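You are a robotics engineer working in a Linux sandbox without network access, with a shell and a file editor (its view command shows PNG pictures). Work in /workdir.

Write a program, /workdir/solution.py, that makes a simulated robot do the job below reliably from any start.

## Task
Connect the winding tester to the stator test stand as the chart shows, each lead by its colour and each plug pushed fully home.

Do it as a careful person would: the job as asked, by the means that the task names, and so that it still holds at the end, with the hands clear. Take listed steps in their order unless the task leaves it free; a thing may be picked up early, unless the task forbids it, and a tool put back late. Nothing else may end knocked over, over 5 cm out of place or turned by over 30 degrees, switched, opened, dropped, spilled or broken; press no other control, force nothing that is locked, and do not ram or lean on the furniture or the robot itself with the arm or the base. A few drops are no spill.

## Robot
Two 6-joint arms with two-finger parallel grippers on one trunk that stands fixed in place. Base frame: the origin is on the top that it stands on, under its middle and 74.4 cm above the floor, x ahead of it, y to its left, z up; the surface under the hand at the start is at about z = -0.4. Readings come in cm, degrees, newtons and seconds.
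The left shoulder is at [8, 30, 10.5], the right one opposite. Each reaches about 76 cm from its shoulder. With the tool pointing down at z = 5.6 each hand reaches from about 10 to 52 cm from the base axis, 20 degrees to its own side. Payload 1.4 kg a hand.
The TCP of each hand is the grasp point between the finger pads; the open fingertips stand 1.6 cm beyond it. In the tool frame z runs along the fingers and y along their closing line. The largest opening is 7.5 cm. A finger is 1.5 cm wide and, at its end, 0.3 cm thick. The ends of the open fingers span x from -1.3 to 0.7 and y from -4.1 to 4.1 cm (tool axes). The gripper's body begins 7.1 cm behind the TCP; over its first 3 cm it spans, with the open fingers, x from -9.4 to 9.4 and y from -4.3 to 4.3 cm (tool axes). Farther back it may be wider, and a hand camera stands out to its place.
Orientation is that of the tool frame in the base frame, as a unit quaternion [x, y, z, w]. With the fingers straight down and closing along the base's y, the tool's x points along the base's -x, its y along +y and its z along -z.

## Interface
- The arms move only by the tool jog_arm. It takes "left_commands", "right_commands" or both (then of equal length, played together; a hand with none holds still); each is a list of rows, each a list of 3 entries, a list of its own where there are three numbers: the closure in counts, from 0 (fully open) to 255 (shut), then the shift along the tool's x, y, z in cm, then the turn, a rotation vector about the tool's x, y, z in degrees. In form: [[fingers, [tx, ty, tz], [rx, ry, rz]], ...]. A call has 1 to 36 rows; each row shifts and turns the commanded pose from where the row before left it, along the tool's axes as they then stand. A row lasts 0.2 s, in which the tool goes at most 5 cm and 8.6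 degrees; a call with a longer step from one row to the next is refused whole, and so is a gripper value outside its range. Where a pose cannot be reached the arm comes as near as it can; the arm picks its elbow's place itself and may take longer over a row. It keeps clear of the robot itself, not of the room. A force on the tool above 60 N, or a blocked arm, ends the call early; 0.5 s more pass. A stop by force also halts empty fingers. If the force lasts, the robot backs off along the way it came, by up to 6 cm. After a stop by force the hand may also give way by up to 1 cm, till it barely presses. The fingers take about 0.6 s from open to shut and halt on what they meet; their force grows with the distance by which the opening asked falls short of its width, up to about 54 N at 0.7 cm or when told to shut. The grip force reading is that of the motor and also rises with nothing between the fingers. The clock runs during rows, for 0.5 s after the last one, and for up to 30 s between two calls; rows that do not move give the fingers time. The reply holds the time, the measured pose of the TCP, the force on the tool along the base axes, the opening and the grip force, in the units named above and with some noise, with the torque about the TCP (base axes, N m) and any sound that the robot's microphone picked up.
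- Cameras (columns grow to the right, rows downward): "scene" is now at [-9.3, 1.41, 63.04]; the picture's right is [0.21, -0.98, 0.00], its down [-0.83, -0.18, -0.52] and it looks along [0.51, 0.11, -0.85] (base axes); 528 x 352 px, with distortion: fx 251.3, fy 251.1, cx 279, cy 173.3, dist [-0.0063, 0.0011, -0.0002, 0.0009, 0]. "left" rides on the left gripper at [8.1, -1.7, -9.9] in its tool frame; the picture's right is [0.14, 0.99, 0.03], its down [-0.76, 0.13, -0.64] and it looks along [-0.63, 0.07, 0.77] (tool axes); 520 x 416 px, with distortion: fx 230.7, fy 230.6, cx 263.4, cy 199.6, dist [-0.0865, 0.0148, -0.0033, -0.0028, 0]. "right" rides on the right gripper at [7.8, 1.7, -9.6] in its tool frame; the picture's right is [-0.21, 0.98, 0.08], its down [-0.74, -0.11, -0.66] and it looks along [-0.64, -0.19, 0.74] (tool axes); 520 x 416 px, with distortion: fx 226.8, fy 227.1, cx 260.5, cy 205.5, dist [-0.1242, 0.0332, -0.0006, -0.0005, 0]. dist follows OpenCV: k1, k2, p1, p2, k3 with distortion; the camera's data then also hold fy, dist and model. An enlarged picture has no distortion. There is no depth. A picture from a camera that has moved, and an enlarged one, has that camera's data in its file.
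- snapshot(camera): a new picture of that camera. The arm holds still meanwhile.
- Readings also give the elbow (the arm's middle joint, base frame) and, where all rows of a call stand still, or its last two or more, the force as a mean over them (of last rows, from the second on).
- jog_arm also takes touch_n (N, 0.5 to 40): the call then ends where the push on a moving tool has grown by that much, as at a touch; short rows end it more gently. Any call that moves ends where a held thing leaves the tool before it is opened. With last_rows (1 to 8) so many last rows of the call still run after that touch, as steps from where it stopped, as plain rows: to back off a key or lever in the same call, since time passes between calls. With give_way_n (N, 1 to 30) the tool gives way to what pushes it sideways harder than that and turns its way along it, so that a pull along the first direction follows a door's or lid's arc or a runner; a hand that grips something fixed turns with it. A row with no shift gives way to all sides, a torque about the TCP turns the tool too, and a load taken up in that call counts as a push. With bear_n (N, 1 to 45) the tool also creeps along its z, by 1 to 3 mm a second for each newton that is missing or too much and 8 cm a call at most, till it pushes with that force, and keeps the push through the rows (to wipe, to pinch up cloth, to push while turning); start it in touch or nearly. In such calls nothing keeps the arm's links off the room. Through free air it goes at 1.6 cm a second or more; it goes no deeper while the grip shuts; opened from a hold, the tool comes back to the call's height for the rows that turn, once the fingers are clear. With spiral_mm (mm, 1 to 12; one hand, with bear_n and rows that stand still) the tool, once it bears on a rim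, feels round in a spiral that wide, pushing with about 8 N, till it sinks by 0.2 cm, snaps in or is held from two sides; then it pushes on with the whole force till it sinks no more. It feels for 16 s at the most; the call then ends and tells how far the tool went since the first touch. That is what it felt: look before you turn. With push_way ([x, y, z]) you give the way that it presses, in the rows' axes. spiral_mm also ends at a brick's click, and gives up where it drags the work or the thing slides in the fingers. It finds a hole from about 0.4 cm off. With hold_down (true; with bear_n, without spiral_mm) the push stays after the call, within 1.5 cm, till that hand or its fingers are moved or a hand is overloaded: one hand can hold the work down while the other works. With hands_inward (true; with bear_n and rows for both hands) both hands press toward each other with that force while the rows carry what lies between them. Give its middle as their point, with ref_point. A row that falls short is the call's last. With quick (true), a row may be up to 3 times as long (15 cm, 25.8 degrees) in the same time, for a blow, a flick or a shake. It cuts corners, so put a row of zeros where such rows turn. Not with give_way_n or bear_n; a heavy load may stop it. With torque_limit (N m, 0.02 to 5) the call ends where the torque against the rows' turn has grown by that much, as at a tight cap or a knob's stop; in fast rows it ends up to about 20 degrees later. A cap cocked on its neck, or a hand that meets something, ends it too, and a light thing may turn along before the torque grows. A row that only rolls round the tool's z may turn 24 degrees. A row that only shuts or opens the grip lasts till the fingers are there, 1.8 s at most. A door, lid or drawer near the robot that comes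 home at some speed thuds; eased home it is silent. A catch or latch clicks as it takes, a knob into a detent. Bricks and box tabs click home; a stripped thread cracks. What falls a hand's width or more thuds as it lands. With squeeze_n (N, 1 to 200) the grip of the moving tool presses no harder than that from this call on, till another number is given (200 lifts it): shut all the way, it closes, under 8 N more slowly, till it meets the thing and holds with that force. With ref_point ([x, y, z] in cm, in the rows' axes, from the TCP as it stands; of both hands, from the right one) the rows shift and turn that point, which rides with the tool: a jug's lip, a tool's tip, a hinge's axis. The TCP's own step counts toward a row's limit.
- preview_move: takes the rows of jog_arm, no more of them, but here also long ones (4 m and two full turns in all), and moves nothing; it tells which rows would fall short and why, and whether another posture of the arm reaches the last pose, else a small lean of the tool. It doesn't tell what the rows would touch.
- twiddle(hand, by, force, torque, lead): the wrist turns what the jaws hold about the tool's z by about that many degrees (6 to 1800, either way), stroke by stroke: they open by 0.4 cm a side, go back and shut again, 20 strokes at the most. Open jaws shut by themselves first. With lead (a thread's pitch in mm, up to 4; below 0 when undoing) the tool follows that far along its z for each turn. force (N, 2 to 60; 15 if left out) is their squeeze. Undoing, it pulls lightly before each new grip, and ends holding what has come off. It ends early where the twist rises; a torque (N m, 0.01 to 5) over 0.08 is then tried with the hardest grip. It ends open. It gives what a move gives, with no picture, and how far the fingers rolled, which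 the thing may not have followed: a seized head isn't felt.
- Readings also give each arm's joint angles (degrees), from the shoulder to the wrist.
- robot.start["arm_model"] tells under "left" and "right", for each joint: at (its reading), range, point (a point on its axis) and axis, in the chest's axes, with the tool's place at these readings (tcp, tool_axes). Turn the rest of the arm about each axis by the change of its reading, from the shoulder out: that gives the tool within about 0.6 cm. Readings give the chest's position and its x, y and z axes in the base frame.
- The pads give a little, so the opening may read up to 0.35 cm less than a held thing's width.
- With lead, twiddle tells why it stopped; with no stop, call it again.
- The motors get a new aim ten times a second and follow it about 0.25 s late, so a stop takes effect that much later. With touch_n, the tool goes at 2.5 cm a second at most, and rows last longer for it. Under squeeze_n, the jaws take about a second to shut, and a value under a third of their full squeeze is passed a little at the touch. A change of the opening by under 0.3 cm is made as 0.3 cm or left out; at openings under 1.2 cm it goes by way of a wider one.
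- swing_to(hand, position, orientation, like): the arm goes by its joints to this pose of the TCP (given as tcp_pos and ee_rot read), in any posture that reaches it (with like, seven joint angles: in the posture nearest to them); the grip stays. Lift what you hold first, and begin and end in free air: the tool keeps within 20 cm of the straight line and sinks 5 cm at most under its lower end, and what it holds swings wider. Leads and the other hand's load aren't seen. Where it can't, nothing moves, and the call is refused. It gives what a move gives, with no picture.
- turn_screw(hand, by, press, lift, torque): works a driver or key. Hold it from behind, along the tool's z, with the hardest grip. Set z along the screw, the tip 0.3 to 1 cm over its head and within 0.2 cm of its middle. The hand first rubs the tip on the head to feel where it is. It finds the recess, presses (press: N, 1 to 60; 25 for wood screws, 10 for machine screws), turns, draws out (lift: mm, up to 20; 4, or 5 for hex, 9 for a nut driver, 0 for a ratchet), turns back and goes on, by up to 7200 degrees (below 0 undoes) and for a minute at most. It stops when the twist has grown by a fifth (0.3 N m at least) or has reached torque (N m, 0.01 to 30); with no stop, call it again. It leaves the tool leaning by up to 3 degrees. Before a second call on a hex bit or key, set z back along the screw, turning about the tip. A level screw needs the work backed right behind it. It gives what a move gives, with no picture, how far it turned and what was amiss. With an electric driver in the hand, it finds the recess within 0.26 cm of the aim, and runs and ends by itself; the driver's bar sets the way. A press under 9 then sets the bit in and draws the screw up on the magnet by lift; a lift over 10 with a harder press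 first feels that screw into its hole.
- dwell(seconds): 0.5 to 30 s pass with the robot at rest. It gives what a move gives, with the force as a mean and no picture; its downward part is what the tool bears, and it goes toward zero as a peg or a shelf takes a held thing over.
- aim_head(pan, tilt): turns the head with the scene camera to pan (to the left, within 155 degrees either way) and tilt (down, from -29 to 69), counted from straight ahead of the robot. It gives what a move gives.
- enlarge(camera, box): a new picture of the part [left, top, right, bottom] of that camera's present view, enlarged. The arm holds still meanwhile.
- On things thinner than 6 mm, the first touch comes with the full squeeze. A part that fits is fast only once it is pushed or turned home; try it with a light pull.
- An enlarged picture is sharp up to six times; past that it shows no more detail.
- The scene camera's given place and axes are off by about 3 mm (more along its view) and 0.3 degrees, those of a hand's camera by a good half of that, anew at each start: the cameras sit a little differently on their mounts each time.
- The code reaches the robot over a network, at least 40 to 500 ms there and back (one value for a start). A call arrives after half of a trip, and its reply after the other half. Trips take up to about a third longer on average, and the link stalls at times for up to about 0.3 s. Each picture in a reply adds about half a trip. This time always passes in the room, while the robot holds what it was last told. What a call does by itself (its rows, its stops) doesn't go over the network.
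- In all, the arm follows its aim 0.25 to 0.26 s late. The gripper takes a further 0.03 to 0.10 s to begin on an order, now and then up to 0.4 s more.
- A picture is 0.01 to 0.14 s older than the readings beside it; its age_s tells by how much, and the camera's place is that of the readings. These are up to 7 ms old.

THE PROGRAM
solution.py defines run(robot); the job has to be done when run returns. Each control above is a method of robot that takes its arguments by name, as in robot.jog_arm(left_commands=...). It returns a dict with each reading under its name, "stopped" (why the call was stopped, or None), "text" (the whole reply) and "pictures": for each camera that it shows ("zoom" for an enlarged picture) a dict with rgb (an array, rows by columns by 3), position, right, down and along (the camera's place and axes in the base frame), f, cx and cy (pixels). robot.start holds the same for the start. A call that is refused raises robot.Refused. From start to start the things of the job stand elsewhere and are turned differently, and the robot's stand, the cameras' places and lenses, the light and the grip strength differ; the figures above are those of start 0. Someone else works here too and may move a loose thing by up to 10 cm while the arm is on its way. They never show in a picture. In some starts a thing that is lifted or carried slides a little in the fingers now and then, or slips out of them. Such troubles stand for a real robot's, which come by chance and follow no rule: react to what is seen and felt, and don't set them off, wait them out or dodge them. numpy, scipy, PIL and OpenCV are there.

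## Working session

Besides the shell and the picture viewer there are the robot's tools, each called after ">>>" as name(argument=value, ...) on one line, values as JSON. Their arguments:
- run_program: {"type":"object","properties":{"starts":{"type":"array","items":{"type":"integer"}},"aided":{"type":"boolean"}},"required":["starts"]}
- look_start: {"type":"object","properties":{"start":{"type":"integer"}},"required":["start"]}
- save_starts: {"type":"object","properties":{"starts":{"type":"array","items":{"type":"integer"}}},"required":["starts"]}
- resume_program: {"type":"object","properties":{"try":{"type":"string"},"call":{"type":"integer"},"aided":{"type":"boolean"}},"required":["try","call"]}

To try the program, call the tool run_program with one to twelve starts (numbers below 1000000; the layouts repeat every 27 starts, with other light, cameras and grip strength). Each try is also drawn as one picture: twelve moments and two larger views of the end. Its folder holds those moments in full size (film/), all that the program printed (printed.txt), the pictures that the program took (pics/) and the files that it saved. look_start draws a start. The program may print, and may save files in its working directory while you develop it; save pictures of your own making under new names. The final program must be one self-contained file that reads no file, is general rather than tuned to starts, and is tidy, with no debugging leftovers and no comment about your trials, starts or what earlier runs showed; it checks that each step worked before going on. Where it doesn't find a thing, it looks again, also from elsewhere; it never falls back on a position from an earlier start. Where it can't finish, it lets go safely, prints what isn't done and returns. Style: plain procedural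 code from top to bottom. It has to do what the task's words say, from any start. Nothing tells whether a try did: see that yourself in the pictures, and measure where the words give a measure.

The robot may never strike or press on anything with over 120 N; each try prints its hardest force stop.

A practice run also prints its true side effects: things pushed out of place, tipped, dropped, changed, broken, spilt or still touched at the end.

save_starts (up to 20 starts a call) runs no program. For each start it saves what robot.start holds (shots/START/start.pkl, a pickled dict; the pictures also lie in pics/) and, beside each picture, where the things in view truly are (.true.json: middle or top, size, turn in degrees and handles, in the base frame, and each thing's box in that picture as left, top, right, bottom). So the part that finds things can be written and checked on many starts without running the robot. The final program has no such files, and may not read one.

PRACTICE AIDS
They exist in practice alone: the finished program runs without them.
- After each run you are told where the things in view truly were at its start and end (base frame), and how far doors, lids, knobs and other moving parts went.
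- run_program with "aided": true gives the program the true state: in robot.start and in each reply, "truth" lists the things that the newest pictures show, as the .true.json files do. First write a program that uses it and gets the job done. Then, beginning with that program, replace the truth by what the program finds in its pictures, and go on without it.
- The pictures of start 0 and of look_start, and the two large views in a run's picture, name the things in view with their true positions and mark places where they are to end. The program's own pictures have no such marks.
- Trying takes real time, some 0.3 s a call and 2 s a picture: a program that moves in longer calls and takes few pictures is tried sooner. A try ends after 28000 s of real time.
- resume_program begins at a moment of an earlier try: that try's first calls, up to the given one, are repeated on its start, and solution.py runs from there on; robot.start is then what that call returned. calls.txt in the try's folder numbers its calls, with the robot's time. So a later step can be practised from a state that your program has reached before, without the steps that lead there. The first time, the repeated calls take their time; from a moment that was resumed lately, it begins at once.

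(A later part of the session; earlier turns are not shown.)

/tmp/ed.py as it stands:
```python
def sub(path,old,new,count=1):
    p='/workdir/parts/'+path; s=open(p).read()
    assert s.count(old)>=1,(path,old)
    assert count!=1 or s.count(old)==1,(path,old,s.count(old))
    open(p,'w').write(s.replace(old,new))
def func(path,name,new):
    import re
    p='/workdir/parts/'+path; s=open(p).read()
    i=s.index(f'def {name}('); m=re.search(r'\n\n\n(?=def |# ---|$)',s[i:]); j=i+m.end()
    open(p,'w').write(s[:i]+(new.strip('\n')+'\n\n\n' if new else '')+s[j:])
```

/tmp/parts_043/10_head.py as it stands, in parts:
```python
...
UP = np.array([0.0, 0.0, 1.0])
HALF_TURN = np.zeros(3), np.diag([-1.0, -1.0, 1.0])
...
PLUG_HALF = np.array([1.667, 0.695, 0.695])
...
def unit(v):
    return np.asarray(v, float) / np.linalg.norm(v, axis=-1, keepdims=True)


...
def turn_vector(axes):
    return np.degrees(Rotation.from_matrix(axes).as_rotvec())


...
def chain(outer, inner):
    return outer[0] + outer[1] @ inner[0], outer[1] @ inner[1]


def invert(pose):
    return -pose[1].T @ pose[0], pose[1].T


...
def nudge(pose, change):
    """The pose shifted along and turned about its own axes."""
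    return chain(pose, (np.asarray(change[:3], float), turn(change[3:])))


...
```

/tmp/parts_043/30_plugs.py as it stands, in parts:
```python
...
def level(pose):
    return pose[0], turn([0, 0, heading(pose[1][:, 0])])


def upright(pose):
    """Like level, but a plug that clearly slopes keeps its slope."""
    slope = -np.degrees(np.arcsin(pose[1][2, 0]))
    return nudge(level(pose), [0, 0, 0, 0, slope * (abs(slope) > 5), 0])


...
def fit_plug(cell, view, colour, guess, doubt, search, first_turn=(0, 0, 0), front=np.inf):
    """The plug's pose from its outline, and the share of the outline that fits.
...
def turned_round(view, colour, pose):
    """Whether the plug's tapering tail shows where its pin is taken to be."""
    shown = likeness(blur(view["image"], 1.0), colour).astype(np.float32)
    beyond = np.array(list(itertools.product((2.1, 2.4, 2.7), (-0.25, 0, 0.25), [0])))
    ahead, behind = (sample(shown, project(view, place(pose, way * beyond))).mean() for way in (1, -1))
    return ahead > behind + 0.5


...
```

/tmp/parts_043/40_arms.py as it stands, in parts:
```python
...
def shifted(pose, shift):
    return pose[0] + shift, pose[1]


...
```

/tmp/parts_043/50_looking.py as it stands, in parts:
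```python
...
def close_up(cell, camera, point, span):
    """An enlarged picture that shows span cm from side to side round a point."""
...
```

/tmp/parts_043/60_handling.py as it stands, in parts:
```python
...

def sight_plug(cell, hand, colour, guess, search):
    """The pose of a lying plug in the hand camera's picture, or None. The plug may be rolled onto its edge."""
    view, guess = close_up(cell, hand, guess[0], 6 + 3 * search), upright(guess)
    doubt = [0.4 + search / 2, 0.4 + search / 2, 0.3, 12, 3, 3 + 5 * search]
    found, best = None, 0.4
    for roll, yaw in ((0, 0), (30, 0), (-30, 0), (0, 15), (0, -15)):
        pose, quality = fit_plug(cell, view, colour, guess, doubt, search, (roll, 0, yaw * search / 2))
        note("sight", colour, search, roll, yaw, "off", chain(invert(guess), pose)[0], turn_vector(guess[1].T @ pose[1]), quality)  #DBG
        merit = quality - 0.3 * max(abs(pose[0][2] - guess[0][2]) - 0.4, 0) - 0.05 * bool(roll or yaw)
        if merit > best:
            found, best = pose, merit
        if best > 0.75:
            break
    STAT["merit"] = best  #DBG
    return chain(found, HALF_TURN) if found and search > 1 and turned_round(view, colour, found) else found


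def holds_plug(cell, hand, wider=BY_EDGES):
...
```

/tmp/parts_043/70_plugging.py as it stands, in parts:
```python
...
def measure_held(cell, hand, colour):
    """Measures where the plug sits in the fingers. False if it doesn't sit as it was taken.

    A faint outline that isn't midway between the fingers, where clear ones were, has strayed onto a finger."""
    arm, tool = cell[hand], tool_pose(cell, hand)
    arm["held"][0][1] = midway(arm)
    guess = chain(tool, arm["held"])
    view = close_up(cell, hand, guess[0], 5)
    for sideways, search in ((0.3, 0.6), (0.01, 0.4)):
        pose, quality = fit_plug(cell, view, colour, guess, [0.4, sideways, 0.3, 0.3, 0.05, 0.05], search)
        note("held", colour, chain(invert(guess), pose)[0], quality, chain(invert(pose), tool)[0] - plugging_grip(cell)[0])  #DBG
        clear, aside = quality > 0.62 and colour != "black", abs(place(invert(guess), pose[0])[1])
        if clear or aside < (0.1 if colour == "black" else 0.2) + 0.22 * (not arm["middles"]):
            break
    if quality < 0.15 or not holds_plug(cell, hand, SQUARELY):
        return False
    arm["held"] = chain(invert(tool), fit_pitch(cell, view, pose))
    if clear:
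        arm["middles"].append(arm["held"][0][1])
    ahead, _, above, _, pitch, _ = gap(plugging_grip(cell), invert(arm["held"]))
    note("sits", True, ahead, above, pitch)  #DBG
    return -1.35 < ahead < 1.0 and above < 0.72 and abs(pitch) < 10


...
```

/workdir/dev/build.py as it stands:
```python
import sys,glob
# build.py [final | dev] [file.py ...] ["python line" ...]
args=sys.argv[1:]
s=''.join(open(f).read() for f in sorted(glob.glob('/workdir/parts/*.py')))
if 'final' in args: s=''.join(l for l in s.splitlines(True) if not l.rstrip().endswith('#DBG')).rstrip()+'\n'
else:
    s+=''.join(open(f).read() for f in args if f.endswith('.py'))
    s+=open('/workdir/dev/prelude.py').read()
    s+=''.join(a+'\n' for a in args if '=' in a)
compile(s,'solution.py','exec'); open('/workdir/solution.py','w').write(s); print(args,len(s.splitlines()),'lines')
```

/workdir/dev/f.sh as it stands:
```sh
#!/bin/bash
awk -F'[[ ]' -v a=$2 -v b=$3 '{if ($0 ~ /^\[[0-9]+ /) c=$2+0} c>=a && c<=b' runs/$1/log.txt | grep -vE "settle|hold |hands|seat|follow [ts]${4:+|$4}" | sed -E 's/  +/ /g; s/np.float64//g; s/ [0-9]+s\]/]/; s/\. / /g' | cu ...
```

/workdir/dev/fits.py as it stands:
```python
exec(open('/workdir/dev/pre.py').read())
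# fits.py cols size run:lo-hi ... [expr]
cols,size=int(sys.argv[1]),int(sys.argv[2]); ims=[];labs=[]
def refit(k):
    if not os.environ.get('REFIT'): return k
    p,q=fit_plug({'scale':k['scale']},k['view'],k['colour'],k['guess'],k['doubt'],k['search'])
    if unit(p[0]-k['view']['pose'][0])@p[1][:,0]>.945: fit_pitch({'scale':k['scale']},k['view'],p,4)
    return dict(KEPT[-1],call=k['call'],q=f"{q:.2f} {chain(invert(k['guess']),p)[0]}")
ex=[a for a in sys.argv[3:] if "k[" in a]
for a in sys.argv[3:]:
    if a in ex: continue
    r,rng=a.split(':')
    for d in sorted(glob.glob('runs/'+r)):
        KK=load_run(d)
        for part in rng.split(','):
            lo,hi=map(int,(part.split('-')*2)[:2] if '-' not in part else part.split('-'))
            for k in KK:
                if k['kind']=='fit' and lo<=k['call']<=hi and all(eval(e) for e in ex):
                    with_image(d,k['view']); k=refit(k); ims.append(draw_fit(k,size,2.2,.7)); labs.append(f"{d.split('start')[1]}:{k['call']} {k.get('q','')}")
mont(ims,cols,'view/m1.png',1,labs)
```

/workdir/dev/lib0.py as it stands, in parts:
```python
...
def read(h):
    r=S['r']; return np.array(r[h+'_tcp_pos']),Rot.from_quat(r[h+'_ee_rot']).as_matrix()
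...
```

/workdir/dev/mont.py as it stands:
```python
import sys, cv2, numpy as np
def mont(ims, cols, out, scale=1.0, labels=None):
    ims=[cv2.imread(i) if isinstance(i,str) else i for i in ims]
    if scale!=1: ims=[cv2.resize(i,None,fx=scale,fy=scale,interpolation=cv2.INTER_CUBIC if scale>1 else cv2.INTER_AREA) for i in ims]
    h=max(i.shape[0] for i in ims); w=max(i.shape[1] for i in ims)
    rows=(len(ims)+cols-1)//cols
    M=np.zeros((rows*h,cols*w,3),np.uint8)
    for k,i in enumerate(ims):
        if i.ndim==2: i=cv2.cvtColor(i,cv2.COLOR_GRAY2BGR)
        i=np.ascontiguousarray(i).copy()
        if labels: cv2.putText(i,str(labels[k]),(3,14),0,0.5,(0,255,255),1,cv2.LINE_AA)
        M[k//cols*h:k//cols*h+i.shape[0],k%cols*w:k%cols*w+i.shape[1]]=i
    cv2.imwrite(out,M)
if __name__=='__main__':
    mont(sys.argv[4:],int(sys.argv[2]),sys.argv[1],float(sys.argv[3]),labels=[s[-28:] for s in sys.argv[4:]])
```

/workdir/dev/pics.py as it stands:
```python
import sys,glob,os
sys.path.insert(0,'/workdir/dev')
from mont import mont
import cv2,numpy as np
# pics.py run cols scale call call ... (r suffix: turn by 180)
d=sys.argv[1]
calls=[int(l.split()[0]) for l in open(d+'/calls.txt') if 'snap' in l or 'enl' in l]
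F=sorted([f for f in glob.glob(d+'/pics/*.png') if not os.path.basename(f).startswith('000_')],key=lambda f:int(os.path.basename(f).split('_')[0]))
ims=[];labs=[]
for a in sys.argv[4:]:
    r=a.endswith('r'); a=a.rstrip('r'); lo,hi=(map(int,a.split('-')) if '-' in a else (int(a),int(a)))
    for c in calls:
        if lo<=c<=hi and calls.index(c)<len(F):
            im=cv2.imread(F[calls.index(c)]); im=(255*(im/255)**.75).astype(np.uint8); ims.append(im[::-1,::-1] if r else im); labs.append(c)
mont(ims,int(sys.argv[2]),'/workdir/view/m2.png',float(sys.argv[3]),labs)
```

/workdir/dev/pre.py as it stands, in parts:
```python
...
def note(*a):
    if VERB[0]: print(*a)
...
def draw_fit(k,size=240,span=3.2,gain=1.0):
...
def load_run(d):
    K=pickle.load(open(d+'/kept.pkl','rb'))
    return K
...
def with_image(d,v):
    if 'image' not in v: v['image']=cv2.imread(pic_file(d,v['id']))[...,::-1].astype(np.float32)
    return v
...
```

```bash
cd /workdir && python3 dev/fits.py 4 300 043_start59:570,583,758,770,903 043_start65:190,334,346 && python3 dev/pics.py runs/043_start59 3 0.7 546 550 570 589 593 597
```

```text
(no output)
```

View /workdir/view/m1.png

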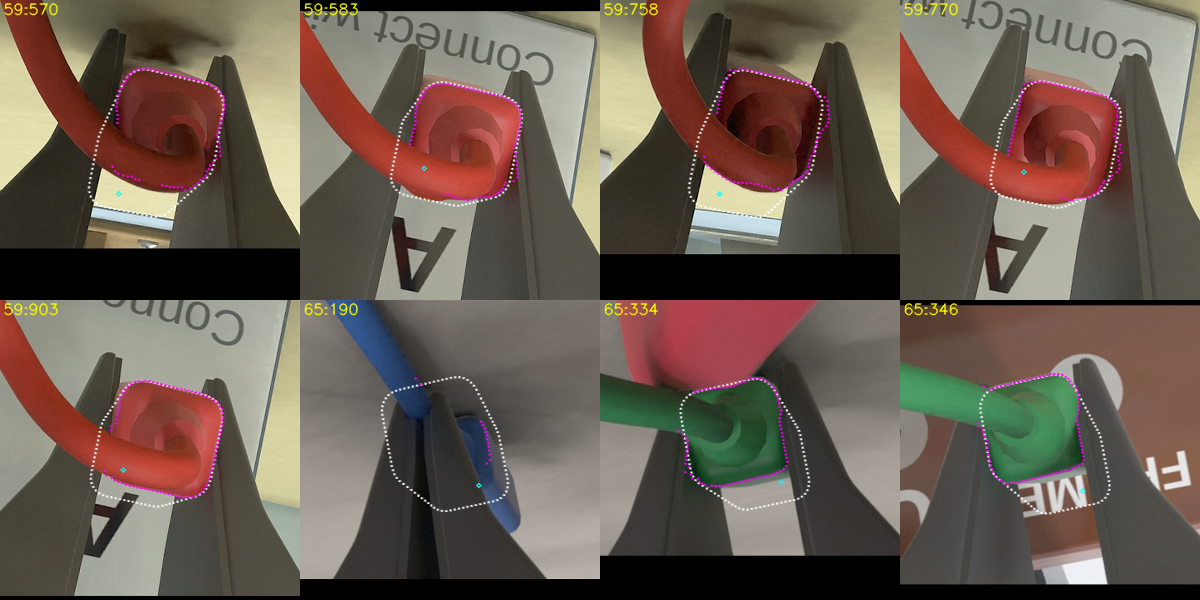

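View /workdir/view/m2.png

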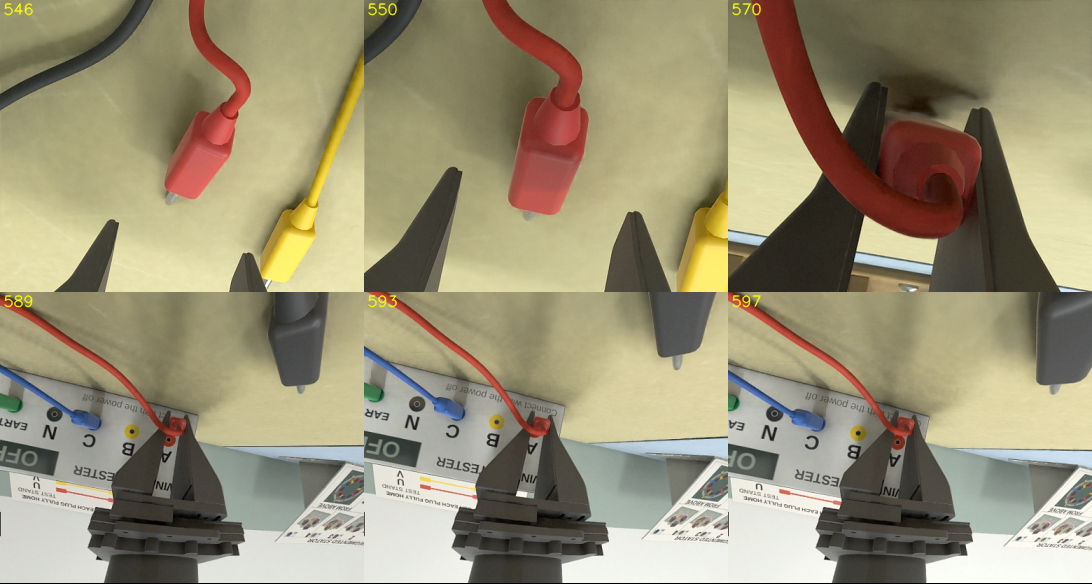

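```bash
cd /workdir && cat > /tmp/st.py <<'EOF'
import glob,re,numpy as np
R=[]
for d in sorted(glob.glob('/workdir/runs/039_*')+glob.glob('/workdir/runs/04[0-9]_*')):
    cur=None
    for l in open(d+'/log.txt'):
        m=re.match(r'\[(\d+) (\d+)s\] (.*)',l)
        if not m: continue
        c,t,x=m.groups(); w=re.sub(r'[][(),]',' ',x).split()
        if not w: continue
        if w[0] in('==','####'):
            if cur and cur['f']: R.append(cur)
            cur=dict(d=d[-11:],c=c,what=' '.join(w[2:]),f=0,s=[],ok=None,p=[]) if w[1]=='PLUG' else None
        elif not cur: continue
        elif w[0]=='sits': cur['s'].append((int(c),[float(v) for v in w[2:5]]))
        elif w[0]=='pitch': cur['p'].append([float(v) for v in w[1:3]])
        elif w[0]=='FED': cur['f']+=1
        elif w[0]=='PLUGGED': cur['ok']=w[3]
print(len(R),np.bincount([r['f'] for r in R]))
A=np.array([r['s'][-1][1] for r in R]); print(np.percentile(A,[1,5,25,50,75,95,99],axis=0).round(2))
for r in sorted(R,key=lambda r:r['s'][-1][1][1]):
    if r['s'][-1][1][1]<-0.25 or r['f']>2: print(r['d'],r['what'],'f',r['f'],r['ok'],r['s'],r['p'])
EOF
python3 /tmp/st.py | cut -c1-220; dev/f.sh 043_start59 882 905 drive | cut -c1-150
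```

```text
326 [  0 285  17   5   4   1   2   0   1   1  10]
[[-1.2  -0.56 -5.09]
 [-0.88 -0.24 -2.36]
 [-0.34 -0.02  0.14]
 [-0.1   0.07  1.03]
 [ 0.12  0.19  1.68]
 [ 0.5   0.48  3.28]
 [ 0.82  0.61  5.78]]
043_start59 red tester left left fwd f 10 None [(570, [0.5, -0.93, 6.41]), (583, [0.64, -0.86, -2.59])] [[5.2, 13.21], [-9.0, 5.49]]
043_start59 red tester left left direct f 10 True [(903, [0.91, -0.79, -2.43])] [[1.8, 0.36]]
043_start59 red tester left left fwd f 10 None [(758, [-0.51, -0.76, 6.65]), (770, [-0.76, -0.76, -1.05])] [[7.0, 3.71], [-7.7, 1.5]]
043_start65 red stand right right fwd f 1 True [(614, [0.95, -0.59, -3.85]), (626, [0.82, -0.57, -3.75])] [[-3.1, 15.19], [0.1, 33.58]]
039_start57 blue stand right right direct f 10 None [(378, [-0.21, -0.52, -0.0])] [[7.2, 0.88]]
043_start65 green stand right right fwd f 10 None [(334, [0.26, -0.53, 0.86]), (346, [0.24, -0.52, 3.96])] [[-4.3, 0.62], [3.1, 14.6]]
039_start44 green tester left left fwd f 10 None [(414, [-0.02, -0.52, 0.74]), (426, [-0.18, -0.47, 4.54])] [[-0.6, 0.81], [3.8, 3.66]]
039_start44 red tester left left fwd f 1 True [(154, [-0.06, -0.48, -3.04]), (166, [-0.25, -0.45, -2.84])] [[-3.9, 2.3], [0.2, 4.05]]
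041_start47 red stand right right fwd f 1 True [(435, [0.57, -0.39, 8.99]), (445, [0.6, -0.39, 9.19])] [[7.6, 5.38], [0.2, 3.41]]
039_start44 green tester left left direct f 1 True [(602, [-0.17, -0.38, -1.43])] [[-1.5, 1.56]]
041_start27 yellow stand right right fwd f 1 True [(942, [0.22, -0.38, -5.22]), (952, [0.07, -0.36, -5.12])] [[-6.0, 1.74], [0.1, 9.77]]
039_start37 green tester left left direct f 1 True [(484, [0.34, -0.26, -1.8])] [[-1.8, 11.23]]
039_start39 red stand right right fwd f 3 True [(495, [-0.07, -0.18, -3.9]), (507, [-0.04, -0.18, -0.2])] [[-5.1, 2.55], [3.7, 11.25]]
041_start50 black stand right right fwd f 4 True [(701, [-0.1, -0.24, 0.77]), (712, [-0.62, -0.13, 1.17])] [[-0.1, 13.47], [0.4, 24.39]]
039_start46 red stand right right fwd f 3 True [(542, [0.47, -0.07, -0.06]), (551, [0.51, -0.08, -0.16])] [[0.4, 8.01], [-0.1, 8.5]]
041_start53 yellow tester left left direct f 9 True [(1164, [0.68, -0.07, 6.13])] [[6.3, 3.59]]
039_start46 black stand right right fwd f 10 None [(703, [0.99, -0.09, -0.43]), (712, [0.42, -0.0, -0.33])] [[-0.0, 1.75], [0.1, 1.09]]
041_start27 red stand left left direct f 5 True [(443, [0.09, 0.07, 1.25])] [[1.4, 9.89]]
042_start51 green stand left left direct f 10 None [(1389, [0.82, 0.07, 0.13])] [[-1.1, 10.35]]
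039_start45 yellow tester left left fwd f 4 True [(972, [-0.31, 0.14, 2.0]), (983, [-0.28, 0.11, 1.6])] [[1.3, 2.21], [-0.4, 17.02]]
039_start69 black tester left left fwd f 8 True [(669, [0.68, 0.37, 0.3]), (678, [0.02, 0.11, -5.3])] [[0.2, 3.81], [-5.6, 2.46]]
041_start57 red stand right right fwd f 4 False [(559, [0.11, 0.11, 0.71]), (573, [0.11, 0.12, 1.41])] [[6.3, 0.67], [0.7, 1.45]]
041_start27 green stand left left fwd f 3 True [(350, [0.14, 0.13, -5.29]), (363, [0.18, 0.13, -4.99])] [[-4.3, 3.65], [0.3, 22.45]]
039_start39 yellow stand right right direct f 3 True [(594, [-0.31, 0.15, 2.91])] [[2.5, 12.68]]
041_start53 blue tester left left direct f 4 True [(447, [-0.23, 0.17, 1.11])] [[0.9, 1.44]]
042_start51 green stand left left fwd f 6 False [(550, [0.49, 0.23, -0.89]), (564, [0.45, 0.26, -0.89])] [[-3.1, 0.84], [2.2, 0.98]]
041_start57 blue stand right right fwd f 3 None [(831, [-0.6, 0.37, 2.23]), (840, [-0.69, 0.33, -0.97])] [[2.1, 1.43], [-3.2, 2.21]]
041_start35 blue tester left left fwd f 10 None [(194, [-0.86, 0.33, 0.15]), (207, [-0.89, 0.34, 0.15])] [[5.1, 0.56], [2.6, 0.38]]
041_start35 green tester right right fwd f 6 True [(1366, [-0.73, 0.44, -1.38]), (1380, [-0.76, 0.44, -1.38])] [[-0.7, 2.74], [1.7, 0.98]]
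042_start51 green stand left left fwd f 10 None [(1693, [0.74, 0.49, -1.07]), (1704, [0.74, 0.5, 0.23])] [[0.5, 0.94], [1.3, 1.54]]
[882] == PLUG red tester left left direct
[882] travel left 1.18 0 39.51 [33.19 21.56 6.63]
[884] sight red 2.00 0 0 off [ 0.44 0.32 -0.26] [-9.85 4.85 6.35] 0.42
[884] sight red 2.00 30 0 off [ 0.21 -0.04 0.33] [ 0.73 0.39 -9.11] 0.35
[884] sight red 2.00 -30 0 off [ 0.34 0.3 -0.23] [-10.54 4 6.92] 0.41
[884] sight red 2.00 0 15 off [-0.15 0.32 -0.02] [ 6.22 1.38 10.64] 0.31
[884] sight red 2.00 0 -15 off [ 0.27 -0.06 0.3 ] [ 1.41 0.13 -10.41] 0.36
[888] sight red 0.80 0 0 off [-0.28 0.29 -0.05] [ 1.21 2.74 -2.05] 0.34
[888] sight red 0.80 30 0 off [0.32 0.21 0.35] [3.03 1.62 2.21] 0.30
[888] sight red 0.80 -30 0 off [-0.33 0.28 -0.03] [ 1.14 2.77 -1.91] 0.36
[888] sight red 0.80 0 15 off [-0.3 0.28 -0.04] [ 1.16 2.89 -1.93] 0.35
[888] sight red 0.80 0 -15 off [-0.33 0.28 -0.03] [ 1.21 2.66 -1.93] 0.34
[892] sight red 0.50 0 0 off [-0.69 0.09 0.8 ] [0.16 2.39 1.19] 0.75
[892] sight red 0.50 30 0 off [-0.68 0.08 0.8 ] [0.16 2.28 0.94] 0.75
[892] sight red 0.50 -30 0 off [-0.68 0.08 0.8 ] [0.19 2.34 0.98] 0.75
[892] sight red 0.50 0 15 off [-0.69 0.09 0.8 ] [0.17 2.38 1.21] 0.75
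[892] sight red 0.50 0 -15 off [-0.68 0.09 0.8 ] [0.17 2.4 1.18] 0.75
[892] rel [ 0.42 -0.61 -0.43] 43.43 [2.2, -3.5, 0.8]
[896] travel left -0.08 4 41.19 [42.82 31.75 6.02]
[903] held red [-0.05 0 -0.01] 0.86 [ 0.91 -0.27 -0.79]
[903] pitch 1.80 0.36 0.20
[903] sits True 0.91 -0.79 -2.43
```

```bash
cd /workdir && cat > /tmp/t44.py <<'EOF'
exec(open('/workdir/dev/pre.py').read())
ims=[];labs=[]
for d,calls in [('043_start59',[546,550,693,731,735,884,888,892]),('039_start57',range(355,370)),('039_start44',range(385,400)),('043_start65',range(479,492))]:
    d='runs/'+d; seen=set()
    for k in load_run(d):
        if k['kind']=='fit' and k['call'] in calls and k['call'] not in seen and k['doubt'][3]==12:
            seen.add(k['call']); with_image(d,k['view']); out=[]
            for slope in (0,15):
                g=nudge(shifted(k['guess'],slope/33*UP),[0,0,0,0,slope,0])
                p,q=fit_plug({'scale':k['scale']},k['view'],k['colour'],g,k['doubt'],k['search'])
                out.append(f"{q:.2f} dz {p[0][2]-k['guess'][0][2]:.2f} slope {-np.degrees(np.arcsin(p[1][2,0])):.0f}")
                if '59' in d: ims.append(draw_fit(KEPT[-1],220,3.2,.7)); labs.append(f"{k['call']} {q:.2f}")
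            print(d,k['call'],k['search'],out)
mont(ims,6,'view/m1.png',1,labs)
EOF
python3 /tmp/t44.py
```

```text
runs/043_start59 546 2.0 ['0.62 dz 0.01 slope 3', '0.90 dz 0.41 slope 16']
runs/043_start59 550 0.8 ['0.69 dz -0.01 slope 5', '0.90 dz 0.44 slope 17']
runs/043_start59 693 2.0 ['0.40 dz -0.05 slope 2', '0.71 dz 0.72 slope 16']
runs/043_start59 731 2.0 ['0.49 dz 0.18 slope 2', '0.88 dz 0.63 slope 21']
runs/043_start59 735 0.8 ['0.46 dz -0.00 slope -1', '0.83 dz 0.31 slope 20']
runs/043_start59 884 2.0 ['0.42 dz -0.26 slope 5', '0.77 dz 0.54 slope 16']
runs/043_start59 888 0.8 ['0.34 dz -0.02 slope 8', '0.74 dz 0.58 slope 20']
runs/043_start59 892 0.5 ['0.75 dz 0.86 slope 8', '0.75 dz 0.57 slope 19']
runs/039_start57 358 2.0 ['0.50 dz 0.02 slope 1', '0.85 dz 0.25 slope 15']
runs/039_start57 361 0.8 ['0.43 dz 0.11 slope 1', '0.90 dz 0.42 slope 15']
runs/039_start57 365 0.5 ['0.86 dz 0.60 slope 3', '0.88 dz 0.31 slope 15']
runs/039_start44 390 2.0 ['0.90 dz 0.02 slope -0', '0.90 dz -0.21 slope 14']
runs/039_start44 394 0.8 ['0.75 dz -0.08 slope -0', '0.80 dz 0.07 slope 15']
runs/039_start44 396 0.5 ['0.82 dz -0.04 slope 0', '0.80 dz -0.02 slope 15']
runs/043_start65 481 2.0 ['0.86 dz 0.08 slope 7', '0.62 dz 0.03 slope 14']
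runs/043_start65 485 0.8 ['0.91 dz 0.17 slope 9', '0.65 dz -0.09 slope 21']
runs/043_start65 489 0.5 ['0.91 dz 0.01 slope 8', '0.90 dz -0.33 slope 21']
```

View /workdir/view/m1.png

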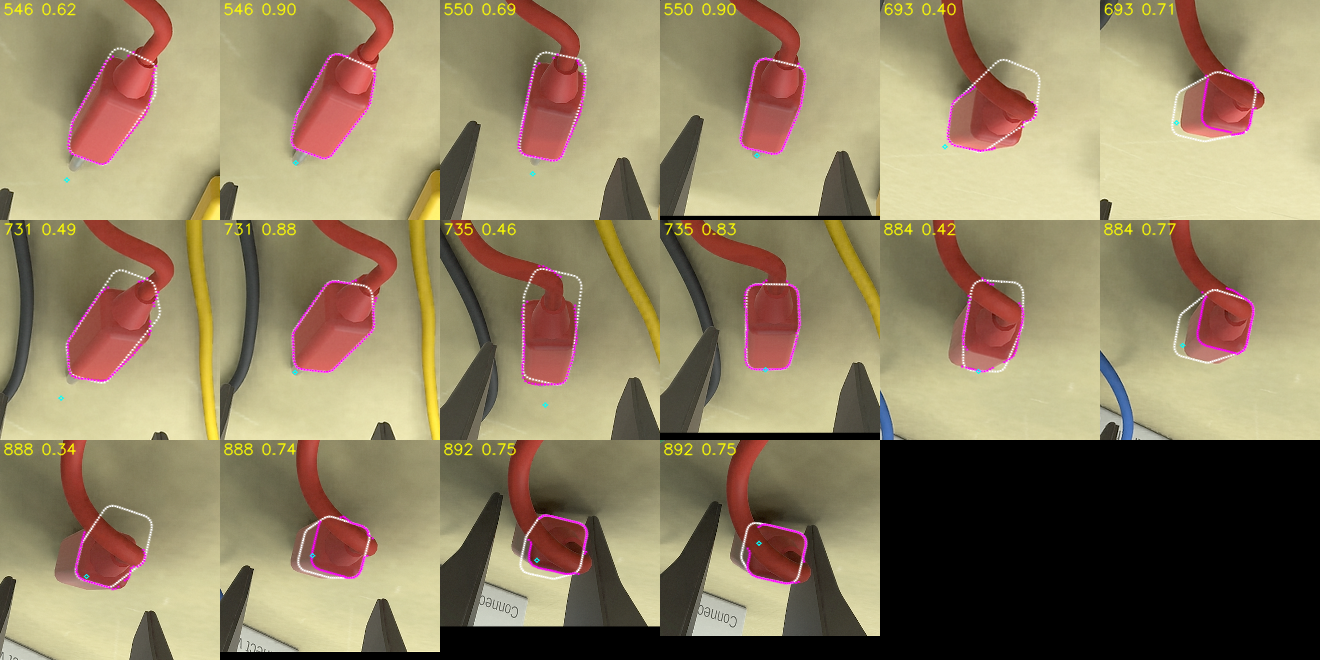

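```bash
cd /workdir && cat > /tmp/t45.py <<'EOF'
exec(open('/workdir/dev/pre.py').read())
ims=[];labs=[];n=0
for d in sorted(glob.glob('runs/039_*')+glob.glob('runs/04[0-3]_*')):
    seen=set()
    try: K=load_run(d)
    except Exception: continue
    Q={}
    for l in open(d+'/log.txt'):
        m=re.match(r'\[(\d+) \d+s\] sight \w+ 2.00 (\S+) (\S+) off \[(.*?)\] .* (\S+)$',l)
        if m: Q.setdefault(int(m[1]),[]).append(float(m[5])-.3*max(abs(float(m[4].split()[2]))-.4,0)-.05*(m[2]!='0' or m[3]!='0'))
    for k in K:
        if k['kind']=='fit' and k['call'] not in seen and k['doubt'][3]==12 and k['search']==2:
            seen.add(k['call']); n+=1
            best=max(Q[k['call']])
            if best>.75: continue
            with_image(d,k['view'])
            g=nudge(shifted(k['guess'],15/33*UP),[0,0,0,0,15,0])
            p,q=fit_plug({'scale':k['scale']},k['view'],k['colour'],g,k['doubt'],k['search'])
            if q-.05>max(best,.4):
                rear=unit(g[0]-k['view']['pose'][0])@g[1][:,0]>.945
                print(d,k['call'],k['colour'],f"{best:.2f} -> {q:.2f} dz {p[0][2]-g[0][2]:.2f} slope {-np.degrees(np.arcsin(p[1][2,0])):.0f}",'rear'*int(rear))
                ims.append(draw_fit(KEPT[-1],170,3.2,.7)); labs.append(f"{d[-2:]}:{k['call']} {p[0][2]-g[0][2]:.2f}")
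print(n)
mont(ims,8,'view/m1.png',1,labs)
EOF
python3 /tmp/t45.py | cut -c6-
```

```text
039_start45 676 green 0.48 -> 0.85 dz -0.08 slope 15 rear
039_start45 1159 green 0.54 -> 0.73 dz -0.19 slope 14 
039_start57 358 blue 0.50 -> 0.85 dz -0.21 slope 15 rear
041_start35 1262 green 0.62 -> 0.68 dz -0.02 slope 15 
041_start35 1738 green 0.57 -> 0.86 dz 0.06 slope 12 
041_start35 1780 green 0.72 -> 0.88 dz 0.17 slope 15 
041_start53 218 green 0.62 -> 0.71 dz 0.98 slope 11 
041_start57 367 green 0.62 -> 0.93 dz 0.50 slope 15 
042_start41 1346 green 0.75 -> 0.84 dz -0.04 slope 15 
042_start49 880 black 0.57 -> 0.65 dz -0.68 slope 10 rear
043_start59 546 red 0.62 -> 0.90 dz -0.05 slope 16 
043_start59 693 red 0.40 -> 0.71 dz 0.27 slope 16 rear
043_start59 731 red 0.49 -> 0.88 dz 0.18 slope 21 
043_start59 884 red 0.42 -> 0.77 dz 0.09 slope 16 rear
```

View /workdir/view/m1.png

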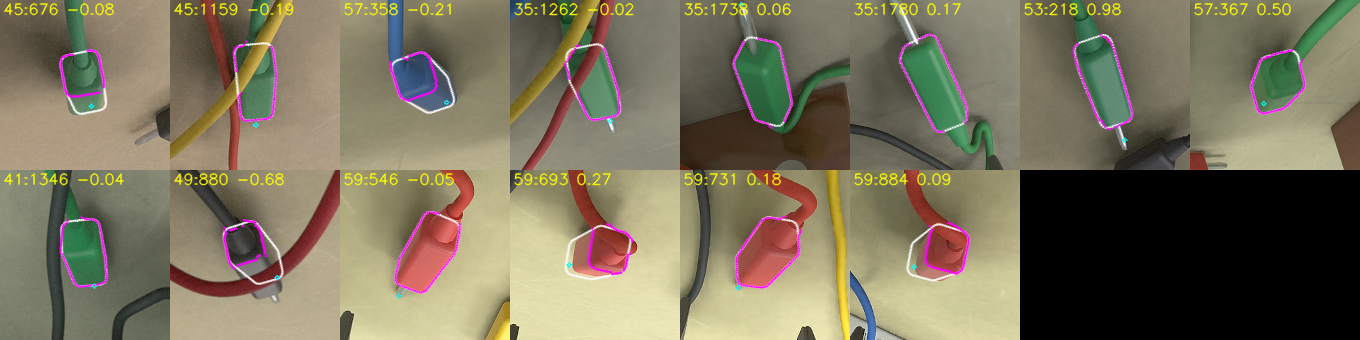

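```bash
cd /workdir && cat > /tmp/e45.py <<'EOF'
exec(open('/workdir/dev/ed.py').read())
func('60_handling.py','sight_plug','''def sight_plug(cell, hand, colour, guess, search):
    """The pose of a lying plug in the hand camera's picture, or None. It may be rolled, or propped up at its tail."""
    view = close_up(cell, hand, guess[0], 6 + 3 * search)
    doubt = [0.4 + search / 2, 0.4 + search / 2, 0.3, 12, 3, 3 + 5 * search]
    found, best, off = None, 0.4, 7.5 * search
    for roll, slope, yaw in ((0, 0, 0), (30, 0, 0), (-30, 0, 0), (0, 0, off), (0, 0, -off), (0, off, 0)):
        lying = nudge(shifted(upright(guess), np.radians(slope) * PLUG_HALF[0] * UP), [0, 0, 0, 0, slope, 0])
        pose, quality = fit_plug(cell, view, colour, lying, doubt, search, (roll, 0, yaw))
        note("sight", colour, search, roll, slope or yaw, "off", chain(invert(lying), pose)[0], turn_vector(level(guess)[1].T @ pose[1]), quality)  #DBG
        merit = quality - 0.3 * max(abs(pose[0][2] - lying[0][2]) - 0.4, 0) - 0.05 * any((roll, slope, yaw))
        if merit > best:
            if slope: note("!! sloped", search)  #DBG
            found, best = pose, merit
        if best > 0.75:
            break
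    return chain(found, HALF_TURN) if found and search > 1 and turned_round(view, colour, found) else found
''')
sub('70_plugging.py','and above < 0.72 and','and -0.45 < above < 0.72 and')
EOF
python3 /tmp/e45.py; X="drive|travel|candidate|ready|grip |ROUND|preview"; for a in "61 135 170" "61 264 335" "61 399 445" "61 452 480" "61 520 552" "62 113 155" "62 223 258"; do set -- $a; echo "--- $a"; dev/f.sh 043_start$1 $2 $3 "$X" | grep -vE "sight [a-z]+ [0-9.]+ (-?30 0|0 -?15)" | cut -c1-110; done
```

```text
--- 61 135 170
[135] == PLUG green stand left left fwd
[137] sight green 2.00 0 0 off [ 0.1 -0 0.62] [-1.23 -2.08 0.6 ] 0.90
[141] sight green 0.80 0 0 off [-0.29 0.05 0.07] [-1.25 -1.38 0.5 ] 0.90
[145] sight green 0.50 0 0 off [ 0.11 0.27 -0.05] [-0.72 -1.64 1.24] 0.88
[145] rel [-0.14 -0.57 0.59] 40.65 [-4.9, 6.8, 0.8]
[149] spot [ 34 -22 0.74] -90.00 0.32 1.00
[159] parted 1.51 1.46 0.00
[160] rel [-0.13 0 1.35] 41.69 [-0.3, 2.3, 0.3]
[161] held green [ 0.18 -0.32 0.13] 0.23 [0.13 0.28 0.83]
[161] held green [ 0.43 -0 0.03] 0.07 [-0.12 -0.05 0.93]
[165] SETBACK green
--- 61 264 335
[264] == PLUG blue tester left left fwd
[266] sight blue 2.00 0 0 off [-0.26 0.18 0.3 ] [ 0.14 0.09 -1.9 ] 0.89
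[269] sight blue 0.80 0 0 off [ 0.06 -0.07 0.12] [0.88 0.28 0.21] 0.90
[273] sight blue 0.50 0 0 off [ 0.06 -0.04 -0.03] [1.66 0.67 0.38] 0.77
[273] rel [-0.01 -0.03 0.31] -13.08 [4.6, 1.4, -1.2]
[277] spot [40 32 0.48] 75.00 0.34 1.00
[287] parted 1.53 1.48 0.00
[288] rel [-0.01 0 0.3 ] 40.49 [-1.5, -0.2, 1.2]
[289] held blue [ 0.76 -0.03 0.57] 0.44 [-0.31 -0.02 -0.63]
[289] pitch 2.00 23.58 24.70
[289] sits True -0.30 -0.62 2.51
[302] held blue [-0.09 0.03 -0.38] 0.24 [-0.2 -0.08 -0.25]
[302] pitch -1.70 6.53 7.51
[302] sits True -0.22 -0.25 0.81
[307] line [-0.64 -0.13 -0.94]
[309] line [-0.63 0.06 -0.55]
[311] line [-0.62 0.08 -0.38]
[313] line [-0.61 0.09 -0.41]
[314] FED blue tester left [-0.85 0 0.1 ]
[317] PUSH blue tester 5 [-1.5 0.2 -2.26] [-0.02 -0.23 -0.19] [-1.2 1.6 0.3] first [-1.44 0.1 -1.2 ]
[318] miss slipped 5
[322] spot [40 32 0.48] 60.00 0.60 1.00
[322] !! laid
--- 61 399 445
[399] == PLUG blue stand right right fwd
[401] sight blue 2.00 0 0 off [-0.36 -0.11 0.19] [ 0.17 -0.22 1.47] 0.90
[405] sight blue 0.80 0 0 off [-0.1 0.02 -0.01] [-0.17 0.03 0.04] 0.90
[409] sight blue 0.50 0 0 off [ 0.08 0.04 -0.06] [-0.62 -0.27 -0.55] 0.90
[410] gentle -0.02 9.60
[410] rel [-0.45 0.04 0.48] -1.15 [-0.7, 0.2, 2.0]
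[411] !! slip 2.20
[415] spot [20 2 0.2] 90.00 2.00 1.00
[435] parted 1.53 1.74 17.40
[436] rel [-0.45 -0 0.89] 41.88 [-0.8, -0.8, 0.0]
[437] held blue [-0.2 -0.03 0.35] 0.24 [0.19 0.03 0.15]
[441] SETBACK blue
--- 61 452 480
[452] == PLUG blue stand right right direct
[454] sight blue 2.00 0 0 off [ 0.17 -0.03 0.31] [29.6 -0.61 1.63] 0.86
[454] !! rolled 30 22 0
[458] sight blue 0.80 0 0 off [-0.86 -0.08 0.3 ] [ 9.44 4.86 -3.21] 0.53
[458] !! rolled 29 21 0
[462] sight blue 0.50 0 0 off [0.03 0.16 0 ] [27.39 -1.73 -0.3 ] 0.58
[462] rel [-0.61 0.51 1.01] 40.34 [0.2, -2.5, 6.5]
[477] held blue [-0.02 -0.22 -0.05] 0.78 [-0.12 0.22 0.76]
[477] pitch -1.40 4.29 6.23
[477] sits True -0.17 0.75 -0.74
[477] !! not held
[477] spot [20 -2 0.25] 90.00 0.40 1.00
[477] !! laid
--- 61 520 552
[520] == PLUG blue stand right right fwd
[522] sight blue 2.00 0 0 off [-0.22 0.05 0.5 ] [28.15 -0.76 0.47] 0.70
[522] !! rolled -42 -24 0
[524] sight blue 0.80 0 0 off [-0 0.19 0.02] [-23.16 0.17 0.89] 0.69
[524] !! rolled -23 -15 0
[528] sight blue 0.50 0 0 off [-0.03 -0.23 -0.02] [-14.83 -1.03 -0 ] 0.53
[528] rel [-0.27 0.39 0.26] 12.31 [0.9, 1.2, -2.0]
[532] spot [18 -2 0.63] 75.00 0.24 1.00
[542] parted 1.53 1.74 23.00
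[543] rel [-0.27 0 0.62] 40.97 [-0.9, -2.4, 0.1]
[544] held blue [0.24 0.16 0.49] 0.24 [-0.06 0.06 -0.25]
[548] SETBACK blue
--- 62 113 155
[113] == PLUG blue tester left left fwd
[115] sight blue 2.00 0 0 off [-0.15 0.2 0.01] [ 0.58 -0.37 -1.02] 0.88
[119] sight blue 0.80 0 0 off [ 0.29 0.1 -0.03] [ 0.12 -0.97 0.36] 0.91
[123] sight blue 0.50 0 0 off [ 0.6 0.07 -0.2 ] [-2.22 -1.56 -1.14] 0.63
[123] rel [-1.38 0.08 1.14] 41.09 [-1.5, 3.1, -0.1]
[127] spot [36 -2 -0.08] -90.00 1.50 1.00
[146] parted 1.60 1.54 0.20
[147] rel [-1.39 0 0.94] 40.83 [-0.4, 0.8, -0.2]
[148] held blue [-0.24 0.02 -0.12] 0.77 [-0.69 -0.02 0.72]
[148] pitch 1.00 4.47 14.45
[148] sits True -0.66 0.73 1.17
[152] SETBACK blue
--- 62 223 258
[223] == PLUG green tester right right fwd
[225] sight green 2.00 0 0 off [ 0.2 -0.37 0.06] [ 0.55 -1.97 -1.49] 0.81
[229] sight green 0.80 0 0 off [-0.19 0.06 0.09] [ 0.9 -0.44 -0.01] 0.90
[233] sight green 0.50 0 0 off [-0.02 0.2 -0.03] [-0.05 -0.08 -0.48] 0.35
[234] gentle -0.01 4.70
[234] rel [-0.15 0.34 0.41] 41.60 [-0.5, -2.3, 1.7]
[238] spot [40 20 0.29] 75.00 0.60 0.91
[247] parted 1.61 1.59 0.00
[248] rel [-0.15 0 0.63] 41.46 [-2.0, -3.0, -0.2]
[249] held green [0 0 0.] 0.00 [0.3 0.22 0.29]
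[253] SETBACK green
```

```bash
cd /workdir && python3 dev/build.py && cp -r parts /tmp/parts_044 && df -h . | tail -1; du -sh runs
```

```text
[] 2282 lines
/dev/vda        252G   23G   59G  29% /
22G	runs
```

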